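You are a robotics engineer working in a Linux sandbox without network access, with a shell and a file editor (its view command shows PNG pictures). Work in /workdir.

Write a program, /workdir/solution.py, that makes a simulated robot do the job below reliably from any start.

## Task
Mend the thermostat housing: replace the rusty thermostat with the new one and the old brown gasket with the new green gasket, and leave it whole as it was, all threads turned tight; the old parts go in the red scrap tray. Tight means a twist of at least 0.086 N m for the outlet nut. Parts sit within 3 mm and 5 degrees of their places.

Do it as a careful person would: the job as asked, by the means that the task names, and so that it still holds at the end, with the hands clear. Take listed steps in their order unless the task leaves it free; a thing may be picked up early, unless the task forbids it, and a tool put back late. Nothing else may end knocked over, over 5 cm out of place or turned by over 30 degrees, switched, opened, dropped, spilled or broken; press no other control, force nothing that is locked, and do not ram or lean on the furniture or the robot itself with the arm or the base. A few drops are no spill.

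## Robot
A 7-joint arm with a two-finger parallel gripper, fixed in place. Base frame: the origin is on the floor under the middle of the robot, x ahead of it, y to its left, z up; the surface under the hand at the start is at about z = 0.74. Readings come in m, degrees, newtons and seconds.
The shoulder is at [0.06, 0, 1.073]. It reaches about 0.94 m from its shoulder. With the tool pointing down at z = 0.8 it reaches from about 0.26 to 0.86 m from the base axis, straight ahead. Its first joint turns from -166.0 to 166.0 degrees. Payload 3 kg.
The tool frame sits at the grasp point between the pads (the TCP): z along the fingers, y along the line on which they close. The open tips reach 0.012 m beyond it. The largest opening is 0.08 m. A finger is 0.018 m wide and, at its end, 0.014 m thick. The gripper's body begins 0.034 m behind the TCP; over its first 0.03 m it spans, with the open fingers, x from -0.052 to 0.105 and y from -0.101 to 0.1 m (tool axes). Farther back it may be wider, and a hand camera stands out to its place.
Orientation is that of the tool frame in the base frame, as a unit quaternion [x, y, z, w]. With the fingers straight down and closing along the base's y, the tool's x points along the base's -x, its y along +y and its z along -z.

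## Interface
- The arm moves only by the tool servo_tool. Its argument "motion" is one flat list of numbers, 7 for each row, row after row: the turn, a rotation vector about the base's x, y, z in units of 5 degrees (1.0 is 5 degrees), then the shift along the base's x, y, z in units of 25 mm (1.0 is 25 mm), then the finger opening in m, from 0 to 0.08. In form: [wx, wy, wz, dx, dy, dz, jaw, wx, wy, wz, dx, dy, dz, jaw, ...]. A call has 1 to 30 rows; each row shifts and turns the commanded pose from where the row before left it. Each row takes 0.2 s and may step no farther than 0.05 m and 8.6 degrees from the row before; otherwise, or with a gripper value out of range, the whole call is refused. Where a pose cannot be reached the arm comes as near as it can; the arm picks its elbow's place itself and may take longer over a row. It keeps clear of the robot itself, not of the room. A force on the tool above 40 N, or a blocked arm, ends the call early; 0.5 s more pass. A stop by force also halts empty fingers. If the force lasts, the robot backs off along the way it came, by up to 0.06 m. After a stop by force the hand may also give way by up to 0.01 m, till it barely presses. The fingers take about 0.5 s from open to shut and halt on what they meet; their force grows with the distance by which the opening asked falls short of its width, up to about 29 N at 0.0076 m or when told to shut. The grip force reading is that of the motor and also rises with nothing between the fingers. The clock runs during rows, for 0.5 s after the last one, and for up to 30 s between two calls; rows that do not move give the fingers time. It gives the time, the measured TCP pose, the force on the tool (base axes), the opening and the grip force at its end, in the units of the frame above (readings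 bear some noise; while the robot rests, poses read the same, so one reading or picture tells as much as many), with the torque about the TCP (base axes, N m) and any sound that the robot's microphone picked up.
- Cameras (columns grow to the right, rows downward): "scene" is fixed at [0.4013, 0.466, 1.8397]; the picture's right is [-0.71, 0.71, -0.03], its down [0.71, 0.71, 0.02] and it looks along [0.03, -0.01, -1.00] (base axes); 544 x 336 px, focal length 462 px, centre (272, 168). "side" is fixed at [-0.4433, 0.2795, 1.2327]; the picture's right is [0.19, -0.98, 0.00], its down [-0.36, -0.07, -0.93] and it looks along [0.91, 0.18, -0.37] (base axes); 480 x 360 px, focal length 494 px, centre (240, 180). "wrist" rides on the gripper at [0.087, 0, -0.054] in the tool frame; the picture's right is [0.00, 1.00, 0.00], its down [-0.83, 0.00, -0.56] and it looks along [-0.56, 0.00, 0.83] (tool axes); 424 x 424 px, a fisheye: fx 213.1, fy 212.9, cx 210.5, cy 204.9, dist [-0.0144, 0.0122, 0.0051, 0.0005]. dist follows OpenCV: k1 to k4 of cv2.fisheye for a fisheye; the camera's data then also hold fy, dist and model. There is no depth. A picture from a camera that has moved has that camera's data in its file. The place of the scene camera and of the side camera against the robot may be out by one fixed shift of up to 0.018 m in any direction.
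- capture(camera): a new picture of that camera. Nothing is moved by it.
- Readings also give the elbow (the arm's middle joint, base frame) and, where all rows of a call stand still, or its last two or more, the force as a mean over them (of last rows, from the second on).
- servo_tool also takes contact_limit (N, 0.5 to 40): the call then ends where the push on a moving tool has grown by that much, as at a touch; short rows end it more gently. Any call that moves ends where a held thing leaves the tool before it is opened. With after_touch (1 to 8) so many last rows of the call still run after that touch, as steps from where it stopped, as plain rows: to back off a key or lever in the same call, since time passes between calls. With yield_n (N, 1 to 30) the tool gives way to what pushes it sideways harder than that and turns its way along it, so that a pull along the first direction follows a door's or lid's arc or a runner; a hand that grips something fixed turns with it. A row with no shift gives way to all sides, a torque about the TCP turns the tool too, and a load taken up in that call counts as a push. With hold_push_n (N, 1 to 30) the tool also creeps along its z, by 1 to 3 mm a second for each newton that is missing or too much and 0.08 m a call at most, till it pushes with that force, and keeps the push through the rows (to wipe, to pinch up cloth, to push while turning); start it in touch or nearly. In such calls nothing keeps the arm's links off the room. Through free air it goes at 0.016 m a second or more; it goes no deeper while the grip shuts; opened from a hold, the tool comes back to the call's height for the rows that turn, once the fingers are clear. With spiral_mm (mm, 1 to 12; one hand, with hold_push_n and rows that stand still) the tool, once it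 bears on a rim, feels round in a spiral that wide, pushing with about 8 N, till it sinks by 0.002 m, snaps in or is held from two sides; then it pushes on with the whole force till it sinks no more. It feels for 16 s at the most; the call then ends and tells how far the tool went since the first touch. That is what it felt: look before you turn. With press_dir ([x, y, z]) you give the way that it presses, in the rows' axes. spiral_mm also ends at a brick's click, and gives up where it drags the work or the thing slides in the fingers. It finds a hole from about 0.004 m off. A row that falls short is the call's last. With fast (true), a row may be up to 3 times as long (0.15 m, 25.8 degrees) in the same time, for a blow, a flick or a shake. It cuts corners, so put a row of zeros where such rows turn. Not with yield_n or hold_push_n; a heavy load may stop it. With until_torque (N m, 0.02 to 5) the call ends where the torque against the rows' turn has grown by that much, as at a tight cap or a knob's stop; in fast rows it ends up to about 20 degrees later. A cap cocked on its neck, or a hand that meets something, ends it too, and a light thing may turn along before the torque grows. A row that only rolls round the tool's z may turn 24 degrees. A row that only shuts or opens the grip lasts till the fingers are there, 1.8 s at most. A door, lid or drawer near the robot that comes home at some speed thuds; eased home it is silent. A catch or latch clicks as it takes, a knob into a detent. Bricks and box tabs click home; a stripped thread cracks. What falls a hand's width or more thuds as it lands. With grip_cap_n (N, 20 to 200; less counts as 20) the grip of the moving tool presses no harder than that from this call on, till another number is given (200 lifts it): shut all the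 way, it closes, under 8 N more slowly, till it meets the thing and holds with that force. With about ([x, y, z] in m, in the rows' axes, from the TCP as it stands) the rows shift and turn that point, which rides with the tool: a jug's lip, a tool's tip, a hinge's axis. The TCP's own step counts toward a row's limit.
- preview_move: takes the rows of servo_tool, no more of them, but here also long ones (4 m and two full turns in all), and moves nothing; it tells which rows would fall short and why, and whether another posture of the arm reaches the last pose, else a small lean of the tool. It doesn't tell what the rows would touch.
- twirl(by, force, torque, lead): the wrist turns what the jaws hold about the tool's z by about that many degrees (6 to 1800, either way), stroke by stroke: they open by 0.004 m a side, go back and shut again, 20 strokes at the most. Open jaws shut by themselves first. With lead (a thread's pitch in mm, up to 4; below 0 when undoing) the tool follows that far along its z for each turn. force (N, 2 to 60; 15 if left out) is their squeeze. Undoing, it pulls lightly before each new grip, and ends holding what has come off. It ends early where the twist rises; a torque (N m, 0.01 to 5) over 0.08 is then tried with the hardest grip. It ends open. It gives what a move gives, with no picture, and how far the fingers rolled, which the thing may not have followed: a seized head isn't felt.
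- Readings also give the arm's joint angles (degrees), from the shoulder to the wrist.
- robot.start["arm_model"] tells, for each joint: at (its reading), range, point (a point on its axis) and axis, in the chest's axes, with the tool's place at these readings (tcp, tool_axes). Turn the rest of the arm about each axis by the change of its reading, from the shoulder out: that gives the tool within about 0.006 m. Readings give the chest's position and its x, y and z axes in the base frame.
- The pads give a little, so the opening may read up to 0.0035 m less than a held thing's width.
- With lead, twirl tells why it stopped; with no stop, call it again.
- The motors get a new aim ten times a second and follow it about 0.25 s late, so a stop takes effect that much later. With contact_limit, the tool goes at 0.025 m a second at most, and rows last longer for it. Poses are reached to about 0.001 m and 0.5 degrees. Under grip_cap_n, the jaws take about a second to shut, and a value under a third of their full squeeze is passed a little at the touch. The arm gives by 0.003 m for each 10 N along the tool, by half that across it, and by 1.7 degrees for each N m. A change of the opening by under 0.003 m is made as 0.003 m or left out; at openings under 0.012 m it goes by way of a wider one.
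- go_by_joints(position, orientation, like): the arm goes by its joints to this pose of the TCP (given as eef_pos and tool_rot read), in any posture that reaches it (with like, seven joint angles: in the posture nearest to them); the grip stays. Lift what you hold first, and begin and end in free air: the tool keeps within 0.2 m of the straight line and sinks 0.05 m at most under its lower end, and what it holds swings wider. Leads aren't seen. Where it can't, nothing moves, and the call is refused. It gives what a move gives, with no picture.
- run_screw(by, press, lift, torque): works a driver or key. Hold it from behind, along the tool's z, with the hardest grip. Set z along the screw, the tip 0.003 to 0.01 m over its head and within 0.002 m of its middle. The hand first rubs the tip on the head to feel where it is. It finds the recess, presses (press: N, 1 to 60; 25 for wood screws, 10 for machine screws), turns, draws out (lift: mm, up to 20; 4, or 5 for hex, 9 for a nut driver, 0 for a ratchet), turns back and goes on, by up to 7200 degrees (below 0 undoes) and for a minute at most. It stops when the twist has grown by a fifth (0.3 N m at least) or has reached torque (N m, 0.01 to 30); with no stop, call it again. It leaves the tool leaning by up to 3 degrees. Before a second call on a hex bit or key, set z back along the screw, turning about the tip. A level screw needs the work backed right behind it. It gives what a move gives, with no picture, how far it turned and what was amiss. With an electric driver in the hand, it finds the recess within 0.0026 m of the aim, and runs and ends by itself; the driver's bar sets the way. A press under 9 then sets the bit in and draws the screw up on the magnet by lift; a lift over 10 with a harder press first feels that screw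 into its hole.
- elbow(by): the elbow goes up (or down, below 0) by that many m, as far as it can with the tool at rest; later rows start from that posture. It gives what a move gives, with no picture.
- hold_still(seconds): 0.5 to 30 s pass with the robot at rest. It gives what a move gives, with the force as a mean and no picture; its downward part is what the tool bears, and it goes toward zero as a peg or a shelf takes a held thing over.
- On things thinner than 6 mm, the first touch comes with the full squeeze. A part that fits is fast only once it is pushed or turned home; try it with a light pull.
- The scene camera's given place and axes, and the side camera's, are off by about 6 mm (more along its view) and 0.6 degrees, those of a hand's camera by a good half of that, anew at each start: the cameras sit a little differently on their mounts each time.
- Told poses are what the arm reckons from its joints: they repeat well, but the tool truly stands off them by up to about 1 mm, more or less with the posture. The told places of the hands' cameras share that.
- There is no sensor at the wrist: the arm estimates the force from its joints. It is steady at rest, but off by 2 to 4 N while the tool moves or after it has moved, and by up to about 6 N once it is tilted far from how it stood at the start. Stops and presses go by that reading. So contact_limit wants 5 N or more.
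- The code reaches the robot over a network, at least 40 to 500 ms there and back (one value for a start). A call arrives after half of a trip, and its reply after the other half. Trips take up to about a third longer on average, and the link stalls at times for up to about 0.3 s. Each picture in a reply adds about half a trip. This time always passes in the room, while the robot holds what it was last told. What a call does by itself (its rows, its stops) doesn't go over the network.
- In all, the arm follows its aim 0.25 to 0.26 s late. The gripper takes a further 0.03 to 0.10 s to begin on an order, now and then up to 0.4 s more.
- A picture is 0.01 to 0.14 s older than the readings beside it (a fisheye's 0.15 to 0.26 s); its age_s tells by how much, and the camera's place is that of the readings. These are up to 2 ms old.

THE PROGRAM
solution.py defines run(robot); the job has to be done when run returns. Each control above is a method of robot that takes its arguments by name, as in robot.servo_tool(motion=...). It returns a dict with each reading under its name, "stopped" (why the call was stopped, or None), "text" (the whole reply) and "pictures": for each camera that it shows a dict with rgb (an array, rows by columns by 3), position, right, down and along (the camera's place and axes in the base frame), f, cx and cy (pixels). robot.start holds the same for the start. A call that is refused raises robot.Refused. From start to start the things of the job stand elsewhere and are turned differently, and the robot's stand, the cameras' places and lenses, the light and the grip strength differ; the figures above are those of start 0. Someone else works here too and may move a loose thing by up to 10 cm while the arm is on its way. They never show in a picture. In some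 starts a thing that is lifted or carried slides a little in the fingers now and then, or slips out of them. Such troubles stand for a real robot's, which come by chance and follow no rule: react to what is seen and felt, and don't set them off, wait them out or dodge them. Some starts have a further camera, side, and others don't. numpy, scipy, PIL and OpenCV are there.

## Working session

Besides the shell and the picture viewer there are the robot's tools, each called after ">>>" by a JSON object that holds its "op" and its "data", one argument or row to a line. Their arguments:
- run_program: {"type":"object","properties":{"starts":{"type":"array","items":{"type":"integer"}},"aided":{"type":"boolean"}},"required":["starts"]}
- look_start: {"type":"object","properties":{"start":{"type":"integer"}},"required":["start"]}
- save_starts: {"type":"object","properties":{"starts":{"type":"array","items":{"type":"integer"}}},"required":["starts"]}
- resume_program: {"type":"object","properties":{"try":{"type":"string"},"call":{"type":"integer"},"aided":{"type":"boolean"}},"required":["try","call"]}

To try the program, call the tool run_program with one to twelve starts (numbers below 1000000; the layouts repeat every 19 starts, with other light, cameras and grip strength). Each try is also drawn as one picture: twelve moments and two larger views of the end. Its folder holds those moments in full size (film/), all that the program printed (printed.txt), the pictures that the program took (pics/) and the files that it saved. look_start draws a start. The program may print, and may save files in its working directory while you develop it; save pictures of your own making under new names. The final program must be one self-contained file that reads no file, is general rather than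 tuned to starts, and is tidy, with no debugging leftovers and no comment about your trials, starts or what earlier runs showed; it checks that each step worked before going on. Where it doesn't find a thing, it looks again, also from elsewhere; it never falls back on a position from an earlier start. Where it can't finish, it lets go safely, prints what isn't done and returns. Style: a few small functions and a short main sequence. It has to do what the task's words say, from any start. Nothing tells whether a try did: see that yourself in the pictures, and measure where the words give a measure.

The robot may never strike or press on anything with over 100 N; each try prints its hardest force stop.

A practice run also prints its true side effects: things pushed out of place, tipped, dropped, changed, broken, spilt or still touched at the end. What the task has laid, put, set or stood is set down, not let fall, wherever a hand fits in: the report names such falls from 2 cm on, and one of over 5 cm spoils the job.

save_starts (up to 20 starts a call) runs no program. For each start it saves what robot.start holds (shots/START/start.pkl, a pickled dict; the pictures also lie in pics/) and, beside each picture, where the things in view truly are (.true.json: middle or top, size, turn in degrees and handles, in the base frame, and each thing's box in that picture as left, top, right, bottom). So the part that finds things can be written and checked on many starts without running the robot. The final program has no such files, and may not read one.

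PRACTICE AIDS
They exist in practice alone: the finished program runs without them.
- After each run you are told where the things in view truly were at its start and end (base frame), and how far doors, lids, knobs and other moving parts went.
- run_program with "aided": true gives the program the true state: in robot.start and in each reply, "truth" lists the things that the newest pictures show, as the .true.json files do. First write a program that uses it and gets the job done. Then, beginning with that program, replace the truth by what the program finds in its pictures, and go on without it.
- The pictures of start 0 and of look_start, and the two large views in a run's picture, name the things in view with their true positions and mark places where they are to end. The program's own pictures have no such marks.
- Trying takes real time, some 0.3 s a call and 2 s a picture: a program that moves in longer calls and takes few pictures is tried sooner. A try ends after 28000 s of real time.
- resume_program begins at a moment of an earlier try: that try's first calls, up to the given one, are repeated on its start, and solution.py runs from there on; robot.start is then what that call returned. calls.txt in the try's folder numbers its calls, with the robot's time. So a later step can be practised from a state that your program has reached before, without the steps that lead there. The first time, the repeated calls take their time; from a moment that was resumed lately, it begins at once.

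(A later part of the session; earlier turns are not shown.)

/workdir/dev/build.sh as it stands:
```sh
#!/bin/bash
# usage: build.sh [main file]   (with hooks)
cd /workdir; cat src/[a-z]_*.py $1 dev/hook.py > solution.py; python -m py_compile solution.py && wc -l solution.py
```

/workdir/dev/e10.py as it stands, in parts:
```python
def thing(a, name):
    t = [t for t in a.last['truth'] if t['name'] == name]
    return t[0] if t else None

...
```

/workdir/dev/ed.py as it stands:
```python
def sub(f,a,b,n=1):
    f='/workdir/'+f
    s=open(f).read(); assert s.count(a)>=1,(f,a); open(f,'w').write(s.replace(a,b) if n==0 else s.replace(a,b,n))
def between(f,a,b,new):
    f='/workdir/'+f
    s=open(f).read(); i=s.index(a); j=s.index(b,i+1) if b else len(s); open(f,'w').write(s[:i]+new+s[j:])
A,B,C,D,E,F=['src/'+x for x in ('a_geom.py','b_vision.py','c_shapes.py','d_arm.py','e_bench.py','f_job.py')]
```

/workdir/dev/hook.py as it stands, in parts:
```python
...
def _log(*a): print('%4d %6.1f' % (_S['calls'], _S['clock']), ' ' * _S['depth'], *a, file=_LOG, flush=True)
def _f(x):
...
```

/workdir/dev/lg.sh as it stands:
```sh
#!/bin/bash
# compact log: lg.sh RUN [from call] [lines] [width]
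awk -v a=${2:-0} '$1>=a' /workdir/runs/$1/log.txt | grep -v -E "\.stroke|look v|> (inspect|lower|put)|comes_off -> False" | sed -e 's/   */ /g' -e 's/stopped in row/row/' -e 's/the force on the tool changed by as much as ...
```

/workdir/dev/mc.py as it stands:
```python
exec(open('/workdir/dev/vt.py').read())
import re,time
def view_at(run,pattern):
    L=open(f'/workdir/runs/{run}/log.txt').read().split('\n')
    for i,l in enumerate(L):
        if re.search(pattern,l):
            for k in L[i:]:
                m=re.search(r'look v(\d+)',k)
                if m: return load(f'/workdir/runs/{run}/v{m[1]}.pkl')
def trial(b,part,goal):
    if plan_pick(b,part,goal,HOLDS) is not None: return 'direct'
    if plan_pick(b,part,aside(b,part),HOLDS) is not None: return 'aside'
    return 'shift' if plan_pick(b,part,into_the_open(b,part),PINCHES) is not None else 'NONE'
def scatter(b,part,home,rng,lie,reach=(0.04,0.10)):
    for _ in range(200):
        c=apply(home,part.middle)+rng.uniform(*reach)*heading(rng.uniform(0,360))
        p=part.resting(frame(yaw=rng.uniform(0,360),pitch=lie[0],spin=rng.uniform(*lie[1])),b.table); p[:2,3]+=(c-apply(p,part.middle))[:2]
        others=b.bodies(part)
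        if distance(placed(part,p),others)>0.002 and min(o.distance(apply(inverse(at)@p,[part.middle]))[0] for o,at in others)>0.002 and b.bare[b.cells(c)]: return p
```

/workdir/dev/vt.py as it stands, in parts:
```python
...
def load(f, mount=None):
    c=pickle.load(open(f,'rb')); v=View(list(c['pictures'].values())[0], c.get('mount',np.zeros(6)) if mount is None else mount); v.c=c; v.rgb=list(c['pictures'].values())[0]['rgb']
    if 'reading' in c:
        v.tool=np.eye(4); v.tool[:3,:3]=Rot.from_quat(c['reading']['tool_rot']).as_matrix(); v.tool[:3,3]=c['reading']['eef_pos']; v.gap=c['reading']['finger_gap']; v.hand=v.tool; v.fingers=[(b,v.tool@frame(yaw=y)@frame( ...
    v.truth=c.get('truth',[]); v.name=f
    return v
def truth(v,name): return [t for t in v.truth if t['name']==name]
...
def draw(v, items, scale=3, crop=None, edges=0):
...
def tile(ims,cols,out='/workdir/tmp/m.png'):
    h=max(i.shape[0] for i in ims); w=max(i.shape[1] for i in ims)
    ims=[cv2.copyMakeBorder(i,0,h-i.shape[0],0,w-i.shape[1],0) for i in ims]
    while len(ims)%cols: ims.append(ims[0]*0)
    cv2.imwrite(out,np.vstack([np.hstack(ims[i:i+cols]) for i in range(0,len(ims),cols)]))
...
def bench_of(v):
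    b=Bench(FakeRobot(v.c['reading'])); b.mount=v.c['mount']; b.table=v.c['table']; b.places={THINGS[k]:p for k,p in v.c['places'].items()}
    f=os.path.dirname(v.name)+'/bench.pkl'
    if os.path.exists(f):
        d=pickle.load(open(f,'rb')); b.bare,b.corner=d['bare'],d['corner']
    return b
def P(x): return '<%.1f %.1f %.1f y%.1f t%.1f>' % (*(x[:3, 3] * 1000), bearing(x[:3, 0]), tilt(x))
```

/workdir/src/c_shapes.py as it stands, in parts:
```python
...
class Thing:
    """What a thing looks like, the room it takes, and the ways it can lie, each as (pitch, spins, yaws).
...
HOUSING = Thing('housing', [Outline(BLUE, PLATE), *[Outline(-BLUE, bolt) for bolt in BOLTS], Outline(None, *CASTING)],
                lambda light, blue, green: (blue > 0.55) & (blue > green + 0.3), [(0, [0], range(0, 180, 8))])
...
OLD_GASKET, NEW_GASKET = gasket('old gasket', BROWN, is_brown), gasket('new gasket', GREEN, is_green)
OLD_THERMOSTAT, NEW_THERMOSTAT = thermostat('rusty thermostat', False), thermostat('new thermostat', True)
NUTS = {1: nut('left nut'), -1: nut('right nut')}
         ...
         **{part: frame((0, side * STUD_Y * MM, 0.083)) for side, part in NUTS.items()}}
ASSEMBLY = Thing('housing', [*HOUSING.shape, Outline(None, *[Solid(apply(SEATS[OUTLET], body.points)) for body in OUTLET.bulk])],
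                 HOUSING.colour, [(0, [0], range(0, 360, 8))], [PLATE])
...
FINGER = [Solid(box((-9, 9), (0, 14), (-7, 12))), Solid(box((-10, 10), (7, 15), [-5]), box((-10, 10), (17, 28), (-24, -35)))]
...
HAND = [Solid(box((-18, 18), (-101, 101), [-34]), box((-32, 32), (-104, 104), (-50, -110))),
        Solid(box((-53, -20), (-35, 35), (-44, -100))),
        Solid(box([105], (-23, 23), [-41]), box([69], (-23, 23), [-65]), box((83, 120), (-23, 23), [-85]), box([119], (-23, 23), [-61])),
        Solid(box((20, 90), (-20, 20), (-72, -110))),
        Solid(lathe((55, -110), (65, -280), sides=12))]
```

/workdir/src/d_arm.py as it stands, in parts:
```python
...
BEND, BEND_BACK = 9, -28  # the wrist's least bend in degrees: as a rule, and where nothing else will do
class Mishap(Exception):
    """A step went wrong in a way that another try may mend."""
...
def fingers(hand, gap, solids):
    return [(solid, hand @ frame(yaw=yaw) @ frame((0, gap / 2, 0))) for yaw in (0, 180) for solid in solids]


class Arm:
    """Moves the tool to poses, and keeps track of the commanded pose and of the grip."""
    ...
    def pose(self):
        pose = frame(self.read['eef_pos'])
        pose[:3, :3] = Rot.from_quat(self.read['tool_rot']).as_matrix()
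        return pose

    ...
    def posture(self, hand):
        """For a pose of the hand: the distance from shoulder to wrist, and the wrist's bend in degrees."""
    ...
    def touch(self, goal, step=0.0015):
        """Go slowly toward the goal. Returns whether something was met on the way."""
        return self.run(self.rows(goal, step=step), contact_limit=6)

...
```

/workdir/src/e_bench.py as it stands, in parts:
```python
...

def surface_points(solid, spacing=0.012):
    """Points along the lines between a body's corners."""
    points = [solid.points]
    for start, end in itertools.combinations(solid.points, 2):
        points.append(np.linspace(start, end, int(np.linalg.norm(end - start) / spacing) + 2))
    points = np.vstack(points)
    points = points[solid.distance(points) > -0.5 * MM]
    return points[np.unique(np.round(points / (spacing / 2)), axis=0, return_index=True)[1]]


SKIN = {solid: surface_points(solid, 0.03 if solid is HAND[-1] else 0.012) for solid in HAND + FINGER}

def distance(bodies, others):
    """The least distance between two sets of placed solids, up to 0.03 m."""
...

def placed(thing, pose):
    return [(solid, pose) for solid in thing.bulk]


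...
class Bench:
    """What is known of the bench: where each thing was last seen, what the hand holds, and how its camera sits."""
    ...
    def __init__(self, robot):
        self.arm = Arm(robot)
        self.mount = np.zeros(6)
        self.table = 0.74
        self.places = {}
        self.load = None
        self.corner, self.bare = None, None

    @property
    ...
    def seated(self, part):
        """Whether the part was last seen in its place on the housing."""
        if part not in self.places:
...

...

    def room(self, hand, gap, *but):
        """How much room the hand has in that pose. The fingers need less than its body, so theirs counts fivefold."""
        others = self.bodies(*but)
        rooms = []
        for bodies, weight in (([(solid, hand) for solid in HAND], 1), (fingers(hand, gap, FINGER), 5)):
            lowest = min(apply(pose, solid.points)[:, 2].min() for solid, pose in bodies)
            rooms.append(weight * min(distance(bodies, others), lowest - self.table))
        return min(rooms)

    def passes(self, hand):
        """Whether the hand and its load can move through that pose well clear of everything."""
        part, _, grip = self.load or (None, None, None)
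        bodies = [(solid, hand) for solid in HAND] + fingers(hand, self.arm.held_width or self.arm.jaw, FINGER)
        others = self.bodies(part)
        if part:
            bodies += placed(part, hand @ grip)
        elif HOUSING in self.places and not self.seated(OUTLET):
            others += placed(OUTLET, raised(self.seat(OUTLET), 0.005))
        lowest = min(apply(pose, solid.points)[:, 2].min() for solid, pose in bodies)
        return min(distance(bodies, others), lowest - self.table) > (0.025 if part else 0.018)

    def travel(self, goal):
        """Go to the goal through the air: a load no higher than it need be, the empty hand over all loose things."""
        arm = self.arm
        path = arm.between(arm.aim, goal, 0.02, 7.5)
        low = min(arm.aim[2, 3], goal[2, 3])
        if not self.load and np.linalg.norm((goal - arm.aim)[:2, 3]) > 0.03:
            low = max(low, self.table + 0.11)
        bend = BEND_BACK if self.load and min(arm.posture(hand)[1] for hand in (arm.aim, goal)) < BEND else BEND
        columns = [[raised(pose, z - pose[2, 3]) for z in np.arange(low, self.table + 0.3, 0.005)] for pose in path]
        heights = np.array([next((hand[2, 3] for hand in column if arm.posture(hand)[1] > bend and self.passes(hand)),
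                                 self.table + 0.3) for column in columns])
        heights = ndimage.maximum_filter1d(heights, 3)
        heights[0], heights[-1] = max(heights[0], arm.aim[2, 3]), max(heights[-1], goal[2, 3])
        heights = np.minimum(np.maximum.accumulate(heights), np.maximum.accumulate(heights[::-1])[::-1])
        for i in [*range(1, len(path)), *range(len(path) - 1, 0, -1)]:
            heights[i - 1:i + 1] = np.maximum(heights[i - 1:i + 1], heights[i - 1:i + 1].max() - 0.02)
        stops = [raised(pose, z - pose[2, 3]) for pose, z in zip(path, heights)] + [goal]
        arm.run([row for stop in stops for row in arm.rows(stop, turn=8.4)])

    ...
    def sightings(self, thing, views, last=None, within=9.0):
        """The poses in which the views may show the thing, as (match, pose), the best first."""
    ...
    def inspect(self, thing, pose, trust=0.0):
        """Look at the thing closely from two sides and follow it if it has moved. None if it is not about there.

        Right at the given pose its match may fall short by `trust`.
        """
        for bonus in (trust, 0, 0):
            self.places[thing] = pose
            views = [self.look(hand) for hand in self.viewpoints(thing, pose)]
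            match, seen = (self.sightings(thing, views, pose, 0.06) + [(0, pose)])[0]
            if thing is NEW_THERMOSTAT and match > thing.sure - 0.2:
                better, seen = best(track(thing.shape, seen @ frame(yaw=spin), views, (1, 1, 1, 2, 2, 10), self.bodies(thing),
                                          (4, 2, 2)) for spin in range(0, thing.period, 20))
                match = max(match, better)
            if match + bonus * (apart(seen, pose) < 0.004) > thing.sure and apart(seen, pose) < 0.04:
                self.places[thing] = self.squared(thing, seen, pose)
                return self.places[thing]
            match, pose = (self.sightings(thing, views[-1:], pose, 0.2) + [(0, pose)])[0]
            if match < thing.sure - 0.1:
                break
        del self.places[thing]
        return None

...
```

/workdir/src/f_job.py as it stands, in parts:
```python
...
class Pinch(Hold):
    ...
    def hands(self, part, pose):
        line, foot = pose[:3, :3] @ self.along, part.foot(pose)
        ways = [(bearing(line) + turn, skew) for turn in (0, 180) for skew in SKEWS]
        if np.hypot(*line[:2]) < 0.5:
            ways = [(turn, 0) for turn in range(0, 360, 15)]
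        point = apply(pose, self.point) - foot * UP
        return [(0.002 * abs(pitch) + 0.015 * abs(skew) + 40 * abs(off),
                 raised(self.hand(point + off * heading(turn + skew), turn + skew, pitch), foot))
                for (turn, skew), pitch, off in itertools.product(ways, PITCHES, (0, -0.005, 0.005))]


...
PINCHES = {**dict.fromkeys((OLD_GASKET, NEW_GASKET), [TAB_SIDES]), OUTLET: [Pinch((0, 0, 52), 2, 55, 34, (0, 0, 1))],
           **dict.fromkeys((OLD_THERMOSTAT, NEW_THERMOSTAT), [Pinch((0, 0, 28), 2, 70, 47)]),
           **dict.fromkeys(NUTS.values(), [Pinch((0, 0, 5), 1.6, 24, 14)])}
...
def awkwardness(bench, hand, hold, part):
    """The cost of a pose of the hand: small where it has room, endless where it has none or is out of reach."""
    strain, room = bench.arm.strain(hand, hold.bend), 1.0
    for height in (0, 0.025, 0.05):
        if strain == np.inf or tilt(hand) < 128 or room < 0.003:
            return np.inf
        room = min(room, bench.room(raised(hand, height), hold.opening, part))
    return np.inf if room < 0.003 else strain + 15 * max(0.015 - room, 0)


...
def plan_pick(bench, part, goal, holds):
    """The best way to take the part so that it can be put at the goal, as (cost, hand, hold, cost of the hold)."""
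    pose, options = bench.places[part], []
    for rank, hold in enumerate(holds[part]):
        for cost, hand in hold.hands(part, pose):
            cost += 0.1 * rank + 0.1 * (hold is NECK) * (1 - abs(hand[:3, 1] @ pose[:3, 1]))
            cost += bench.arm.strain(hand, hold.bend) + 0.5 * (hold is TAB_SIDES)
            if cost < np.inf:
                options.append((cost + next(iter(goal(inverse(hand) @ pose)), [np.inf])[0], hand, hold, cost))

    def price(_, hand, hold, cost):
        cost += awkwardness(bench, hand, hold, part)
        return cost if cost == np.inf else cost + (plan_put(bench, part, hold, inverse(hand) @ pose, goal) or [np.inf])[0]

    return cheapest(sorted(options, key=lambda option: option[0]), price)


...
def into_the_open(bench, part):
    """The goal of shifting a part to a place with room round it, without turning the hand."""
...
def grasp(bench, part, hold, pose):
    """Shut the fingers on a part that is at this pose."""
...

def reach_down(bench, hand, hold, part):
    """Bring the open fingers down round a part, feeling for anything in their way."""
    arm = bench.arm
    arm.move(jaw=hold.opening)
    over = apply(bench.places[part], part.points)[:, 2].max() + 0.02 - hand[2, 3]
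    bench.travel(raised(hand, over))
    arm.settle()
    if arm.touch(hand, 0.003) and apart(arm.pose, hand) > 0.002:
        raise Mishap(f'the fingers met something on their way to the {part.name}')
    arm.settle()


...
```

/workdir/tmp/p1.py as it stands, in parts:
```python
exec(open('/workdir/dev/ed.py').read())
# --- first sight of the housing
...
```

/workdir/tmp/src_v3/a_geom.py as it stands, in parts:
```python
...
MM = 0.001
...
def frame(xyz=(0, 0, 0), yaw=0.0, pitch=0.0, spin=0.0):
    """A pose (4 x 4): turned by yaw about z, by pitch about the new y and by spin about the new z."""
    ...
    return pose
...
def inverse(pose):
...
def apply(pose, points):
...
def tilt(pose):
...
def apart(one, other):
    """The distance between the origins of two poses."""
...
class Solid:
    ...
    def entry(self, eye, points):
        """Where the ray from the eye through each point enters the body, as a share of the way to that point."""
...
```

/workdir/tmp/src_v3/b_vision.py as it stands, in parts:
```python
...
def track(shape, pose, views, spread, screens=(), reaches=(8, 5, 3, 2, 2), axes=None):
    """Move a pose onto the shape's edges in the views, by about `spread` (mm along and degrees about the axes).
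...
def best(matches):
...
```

```bash
cd /workdir; cat > tmp/n2.py <<'E'
exec(open('/workdir/dev/mc.py').read())
v=load('runs/020_start16/v3.pkl'); b=bench_of(v); part=NUTS[1]
r=plan_pick(b,part,into_the_open(b,part),PINCHES); hand,hold=r[1:3]; print(P(hand),P(inverse(b.housing)@hand), b.arm.posture(hand))
for name,bodies in [('hand%d'%i,[(s,hand)]) for i,s in enumerate(HAND)]+[('fing%d'%i,[x]) for i,x in enumerate(fingers(hand,0.024,FINGER))]:
    out=[]
    for t,p in b.places.items():
        for j,s in enumerate(t.bulk):
            d=distance(bodies,[(s,p)])
            if d<0.012: out.append('%s%d %.1f'%(t.name[-6:],j,d*1000))
    print(name,out)
ims=[cv2.imread(f) for f in sorted(glob.glob('runs/020_start16/film/*'))[9:]]
ims.append(draw(v,[(part.shape,b.places[part]),(HOUSING.shape,b.housing)],2,[62,100,382,300]))
tile(ims,2)
E
python tmp/n2.py; grep -A0 "stop:" runs/020_start16/log.txt | head -3 | cut -c1-250
```

```text
<374.0 478.6 755.4 y15.0 t130.0> <-76.6 24.2 15.7 y-29.9 t130.0> (np.float64(0.4379920457315793), np.float64(-15.77959621798579))
hand0 []
hand1 []
hand2 []
hand3 []
hand4 []
fing0 ['ousing0 10.4', 'ft nut0 3.3', 'ft nut1 3.9']
fing1 ['ft nut0 10.5']
fing2 ['ousing0 1.1', 'ousing10 9.9', 'ft nut0 10.6', 'ft nut1 3.3']
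fing3 ['ousing10 11.5', 'ft nut1 9.6']
  14  972.7      stop: stopped in row 7: the force on the tool changed by as much as was aske [0.3739, 0.4793, 0.7625] F [-1.2, 2.3, 0.4] gap 0.0238
--
  30 1010.0      stop: stopped in row 7: the force on the tool changed by as much as was aske [0.3742, 0.4789, 0.7612] F [0.4, 3.2, -2.0] gap 0.0237
```

View /workdir/tmp/m.png

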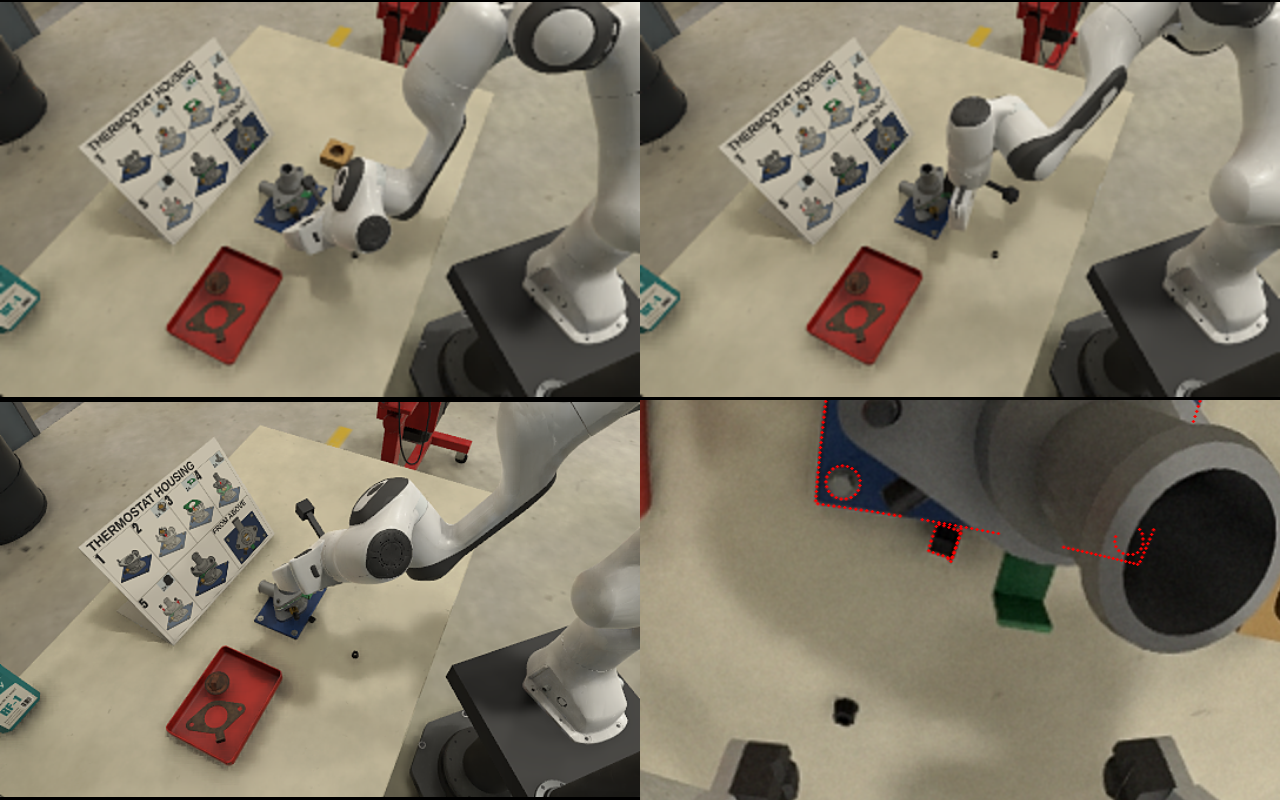

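```bash
cd /workdir; cat > tmp/p2.py <<'E'
exec(open('/workdir/dev/ed.py').read())
sub(E,"SKIN = {solid: surface_points(solid, 0.03 if solid is HAND[-1] else 0.012) for solid in HAND + FINGER}",
      "SKIN = {solid: surface_points(solid, min(solid.radius / 6, 0.03 if solid is HAND[-1] else 0.012)) for solid in HAND + FINGER}")
sub(E,"def surface_points(solid, spacing=0.012):","def surface_points(solid, spacing):")
between(E,"    def room(self","    def passes(",'''    def room(self, hand, gap, *but):
        """How much room the hand has in that pose. The fingers need less than its body, so theirs counts fourfold."""
        body, tips, others = [(solid, hand) for solid in HAND], fingers(hand, gap, FINGER), self.bodies(*but)
        if lowest(tips) < self.table + 0.5 * MM:
            return 0.0
        return min(distance(body, others), lowest(body) - self.table, 4 * distance(tips, others))

''')
sub(E,'''        lowest = min(apply(pose, solid.points)[:, 2].min() for solid, pose in bodies)
        return min(distance(bodies, others), lowest - self.table)''','''        return min(distance(bodies, others), lowest(bodies) - self.table)''')
sub(E,'''def placed(thing, pose):''','''def lowest(bodies):
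    return min(apply(pose, body.points)[:, 2].min() for body, pose in bodies)


def placed(thing, pose):''')
sub(E,"        self.load = None\n","        self.load = None\n        self.failed = []\n")
sub(F,"strain + 15 * max(0.015 - room, 0)","strain + 15 * max(0.015 - room, 0) + 60 * max(0.008 - room, 0)")
sub(F,"            if cost < np.inf:\n                options.append","            cost += sum(apart(hand, other) < 0.012 and np.abs(hand - other).max() < 0.2 for other in bench.failed)\n            if cost < np.inf:\n                options.append")
sub(F,"    if arm.touch(hand, 0.003) and apart(arm.pose, hand) > 0.002:","    if arm.touch(hand, 0.003) and apart(arm.pose, hand) > hold.slack:")
sub(F,"    bend = BEND\n","    bend, slack = BEND, 0.003\n")
sub(F,"    bend = BEND_BACK\n","    bend, slack = BEND_BACK, 0.007\n")
sub(F,'''    reach_down(bench, hand, hold, part)
    grasp(bench, part, hold, pose)
''','''    bench.failed.append(hand)
    reach_down(bench, hand, hold, part)
    grasp(bench, part, hold, pose)
    bench.failed.pop()
''')
between(E,"            if thing is NEW_THERMOSTAT and match","            if match + bonus",'''            if thing in LOOK_ALIKES and match > thing.sure - 0.2:
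                match, seen = best([(match, seen)] + [track(thing.shape, seen @ other, views, (1, 1, 2, 3, 3, 10), self.bodies(thing),
                                                            (4, 2, 2)) for other in LOOK_ALIKES[thing]])
''')
sub(C,"ASSEMBLY = Thing(","""LOOK_ALIKES = {NEW_THERMOSTAT: [frame(yaw=spin) for spin in range(0, 180, 20)],
               **dict.fromkeys((OLD_GASKET, NEW_GASKET), [frame((0, 0, 3.6 * MM), pitch=180, spin=180)])}
ASSEMBLY = Thing(""")
E
python tmp/p2.py; cat > tmp/n3.py <<'E'
exec(open('/workdir/dev/mc.py').read())
print([len(x) for x in SKIN.values()])
v=load('runs/020_start16/v3.pkl'); b=bench_of(v); part=NUTS[1]
for k in range(3):
    t=time.time(); r=plan_pick(b,part,into_the_open(b,part),PINCHES); hand,hold=r[1:3]; print('%.2f'%r[0],P(inverse(b.housing)@hand), b.arm.posture(hand), distance(fingers(hand,.024,FINGER),b.bodies(part)),time.time()-t); b.failed.append(hand)
vs=[load('runs/021_start13/v%d.pkl'%i) for i in (2,3)]; b=bench_of(vs[1]); g=OLD_GASKET
print(truth(vs[0],'old brown gasket'))
m,seen=b.sightings(g,vs,b.places[g],0.06)[0]; print(m,P(seen))
m2,s2=track(g.shape,seen@LOOK_ALIKES[g][0],vs,(1,1,2,3,3,10),b.bodies(g),(4,2,2)); print(m2,P(s2))
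tile([draw(v,[(g.shape,s)],3,200) for v in vs for s in (seen,s2)],2)
E
python tmp/n3.py
```

```text
[357, 192, 210, 186, 525, 192, 255]
1.81 <-76.7 21.7 16.1 y-14.9 t142.0> (np.float64(0.43165636228991977), np.float64(-24.52094339243955)) 0.001953050228554909 4.506192684173584
2.81 <-76.7 21.7 16.1 y-14.9 t142.0> (np.float64(0.43165636228991977), np.float64(-24.52094339243955)) 0.001953050228554909 4.458443641662598
3.81 <-76.7 21.7 16.1 y-14.9 t142.0> (np.float64(0.43165636228991977), np.float64(-24.52094339243955)) 0.001953050228554909 4.2442967891693115
[{'name': 'old brown gasket', 'centre': [0.267, 0.584, 0.771], 'size': [0.128, 0.093, 0.018], 'yaw': 69.0, 'tilt': 22, 'foot_top_z': [0.735, 0.807]}]
0.6428347935502289 <257.4 589.2 766.3 y161.0 t158.0>
0.6524792860819404 <257.5 590.6 763.0 y160.9 t21.8>
```

View /workdir/tmp/m.png

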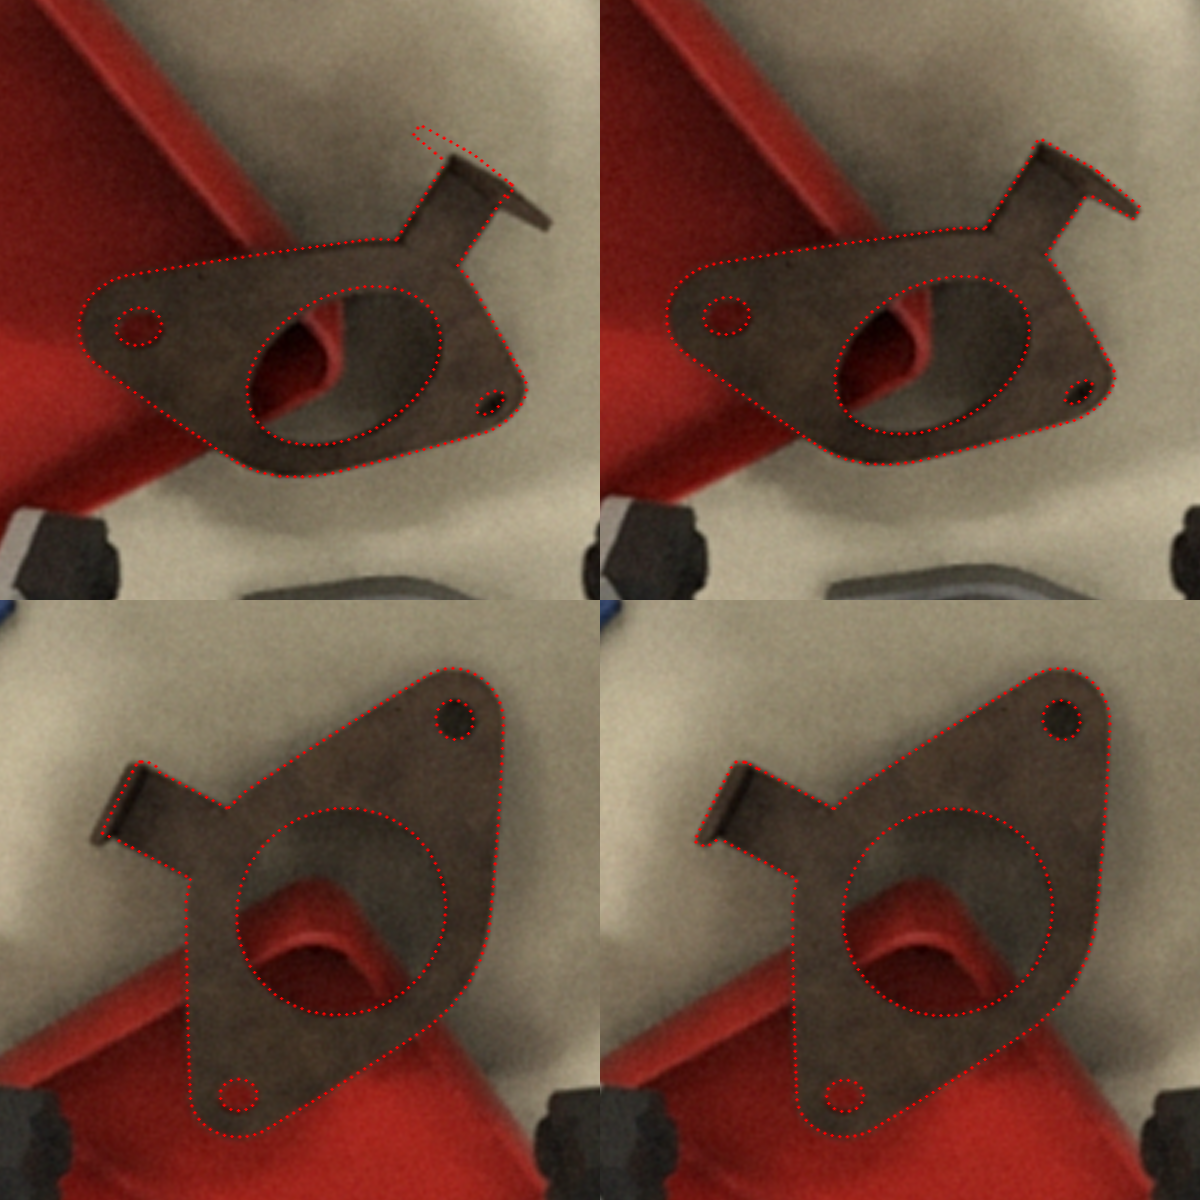

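```bash
cd /workdir; cat > tmp/p3.py <<'E'
exec(open('/workdir/dev/ed.py').read())
between(E,"            if thing in LOOK_ALIKES and match","            if match + bonus",'''            if thing in LOOK_ALIKES and match > thing.sure - 0.2:
                others = [track(thing.shape, seen @ other, views, (1, 1, 2, 3, 3, 10), self.bodies(thing), (4, 2, 2))
                          for other in LOOK_ALIKES[thing]]
                match, seen = max([(match, seen), *others], key=lambda entry: entry[0] - 0.02 * (tilt(entry[1]) > 90))
''')
sub(F,"(0, -0.005, 0.005))]","(0, -0.004, 0.004, -0.007, 0.007))]")
E
python tmp/p3.py; dev/res.sh 016_start16 544 9 10
```

```text
1657 solution.py
```

>>> {"op": "resume_program", "data": {
  "try": "016_start16",
  "call": 544,
  "aided": true
}}

```text
start 16: the program ran to its end; ended at 1287 s after 218 calls; force stops 0; side effects: none; picture: runs/023_start16/film.png
truly, at the start (base frame, m): new thermostat middle [0.598, 0.467, 0.765], turned -174.0 degrees; new green gasket middle [0.556, 0.195, 0.749], turned -55.0 degrees; water outlet middle [0.445, 0.516, 0.85], turned -45.0 degrees; outlet nut middle [0.409, 0.553, 0.829], turned -45.0 degrees; outlet nut middle [0.482, 0.479, 0.829], turned -45.0 degrees; old brown gasket middle [0.438, 0.509, 0.819], turned -45.0 degrees; red scrap tray inside top [0.24, 0.721, 0.744], turned -45.0 degrees; thermostat rest middle [0.552, 0.354, 0.756], turned -45.0 degrees
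truly, at the end (base frame, m): new green gasket middle [0.439, 0.508, 0.819], turned -45.0 degrees; water outlet middle [0.446, 0.516, 0.85], turned -45.0 degrees; outlet nut middle [0.409, 0.553, 0.829], turned -41.0 degrees; outlet nut middle [0.26, 0.417, 0.746], turned 29.0 degrees; rusty thermostat middle [0.283, 0.732, 0.769], turned -30.0 degrees; old brown gasket middle [0.21, 0.752, 0.753], turned -90.0 degrees; red scrap tray inside top [0.241, 0.722, 0.744], turned -45.0 degrees; thermostat rest middle [0.552, 0.354, 0.756], turned -45.0 degrees; red scrap tray middle [0.241, 0.722, 0.755], turned -45.0 degrees; leaflet middle [0.632, 0.713, 0.873], turned -50.0 degrees
The thermostat and the gasket are replaced, both nuts are tight and the old parts lie in the tray.
```

```bash
cd /workdir; dev/lg.sh 023_start16 0 70 130 | grep -v -E "sightings|strokes_up|-> None"
```

```text
 0 0.0 > fit_nut 1
 7 953.4 = inspect -> <386.4 477.3 747.4 y-128.7 t98.4> (1.4s)
 7 953.4 = plan_pick left_nut -> [1.748 <374.0 475.8 755.6 y30.0 t142.0> 0.754] (7.1s)
 7 953.4 > pick left_nut <374.0 475.8 755.6 y30.0 t142.0> 
 22 983.0 in_hand match 0.28 wide 0.60 shift [-1.3 1. 0.5] turn [ 2.6 22.8 16.4]
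 26 992.6 in_hand match 0.69 shift [ 0.6 0.2 -0.8] turn [-0.4 2.1 -0.2]
 32 1000.6 = lower -> -0.0008665 (0.5s)
 34 1003.5 = fit_nut -> False (10.7s)
 34 1003.5 > fit_nut 1
 41 1013.0 = inspect -> <106.6 624.2 747.6 y-138.8 t94.1> (0.4s)
 41 1013.0 = plan_pick left_nut -> [0.8176 <104.1 628.9 755.4 y-62.5 t157.0> 0.1463] (0.2s)
 41 1013.0 > pick left_nut <104.1 628.9 755.4 y-62.5 t157.0> 
 51 1025.0 in_hand match 0.86 shift [ 0.3 -0.1 -0. ] turn [-0. 0. 0.1]
 55 1033.7 in_hand match 0.87 shift [0.1 0.1 0.7] turn [-0.2 0.5 0. ]
 61 1041.6 stop: row 7: touch aske [0.1594, 0.5173, 0.7556] F [1.2, 1.2, 0.1] gap 0.0153
 61 1041.6 = lower -> -0.001829 (0.1s)
 63 1043.8 = fit_nut -> False (0.8s)
 63 1043.8 > fit_nut 1
 70 1053.2 = inspect -> <157.4 517.9 739.7 y-11.4 t0.0> (0.4s)
 70 1053.2 = plan_pick left_nut -> [0.04575 <156.9 519.4 757.6 y-71.4 t165.0> 0.03017] (0.0s)
 70 1053.2 > pick left_nut <156.9 519.4 757.6 y-71.4 t165.0> 
 82 1066.9 in_hand match 0.82 shift [-0.1 0. -0.1] turn [ 0. -0. -0.1]
 83 1069.2 > start_thread 1
 86 1075.1 in_hand match 0.84 shift [ 0.1 -0.1 -0.3] turn [ 0.1 0.2 -0. ]
 92 1085.5 stop: row 9: touch aske [0.4071, 0.5532, 0.8483] F [0.0, 2.4, 1.9] gap 0.0126
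 92 1085.5 = lower -> 0.0005824 (0.6s)
 96 1091.0 = comes_off -> False (0.0s)
 96 1091.0 > run_down 1 36
 216 1283.7 = inspect -> <409.2 552.4 822.4 y45.8 t0.0> (1.1s)
 216 1283.7 = fit_nut -> True (2.7s)
 216 1283.7 > withdraw 
 218 1287.4 end
```

```bash
cd /workdir; cat > dev/drop.py <<'E'


# ======== development only: let parts fall in mid-carry to exercise the recovery
_D = dict(rng=None, done=set(), now=False, p=0.5)
_travel0, _run0 = Bench.travel, Arm.run
def _travel1(self, goal):
    if _D['rng'] is None: _D['rng'] = np.random.default_rng(int(self.arm.robot.start['pictures']['wrist']['rgb'].sum()))
    key = self.load and (self.load[0], OLD_THERMOSTAT in self.places and self.seated(OLD_THERMOSTAT) or NEW_THERMOSTAT in self.places and not self.seated(NEW_THERMOSTAT))
    if key and key not in _D['done']:
        _D['done'].add(key); _D['now'] = _D['rng'].random() < _D['p']
    try: _travel0(self, goal)
    finally: _D['now'] = False
def _run1(self, rows, **o):
    if not _D['now']: return _run0(self, rows, **o)
    k = int(_D['rng'].uniform(0.05, 0.95) * len(rows)); w = self.held_width
    rows = [list(r) for r in rows[:k + 2]] + [[0] * 7] * 2
    rows = rows[:k] + [r[:6] + [min(w + 0.014, 0.08)] for r in rows[k:]] + [[0] * 7] * 4
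    self.held_width = 0.0; _run0(self, rows); self.aim = self.pose; _log('DROP', k, _f(self.pose))
    raise Mishap('dropped on purpose')
Bench.travel, Arm.run = _travel1, _run1
E
dev/build.sh dev/drop.py
```

```text
1660 solution.py
```

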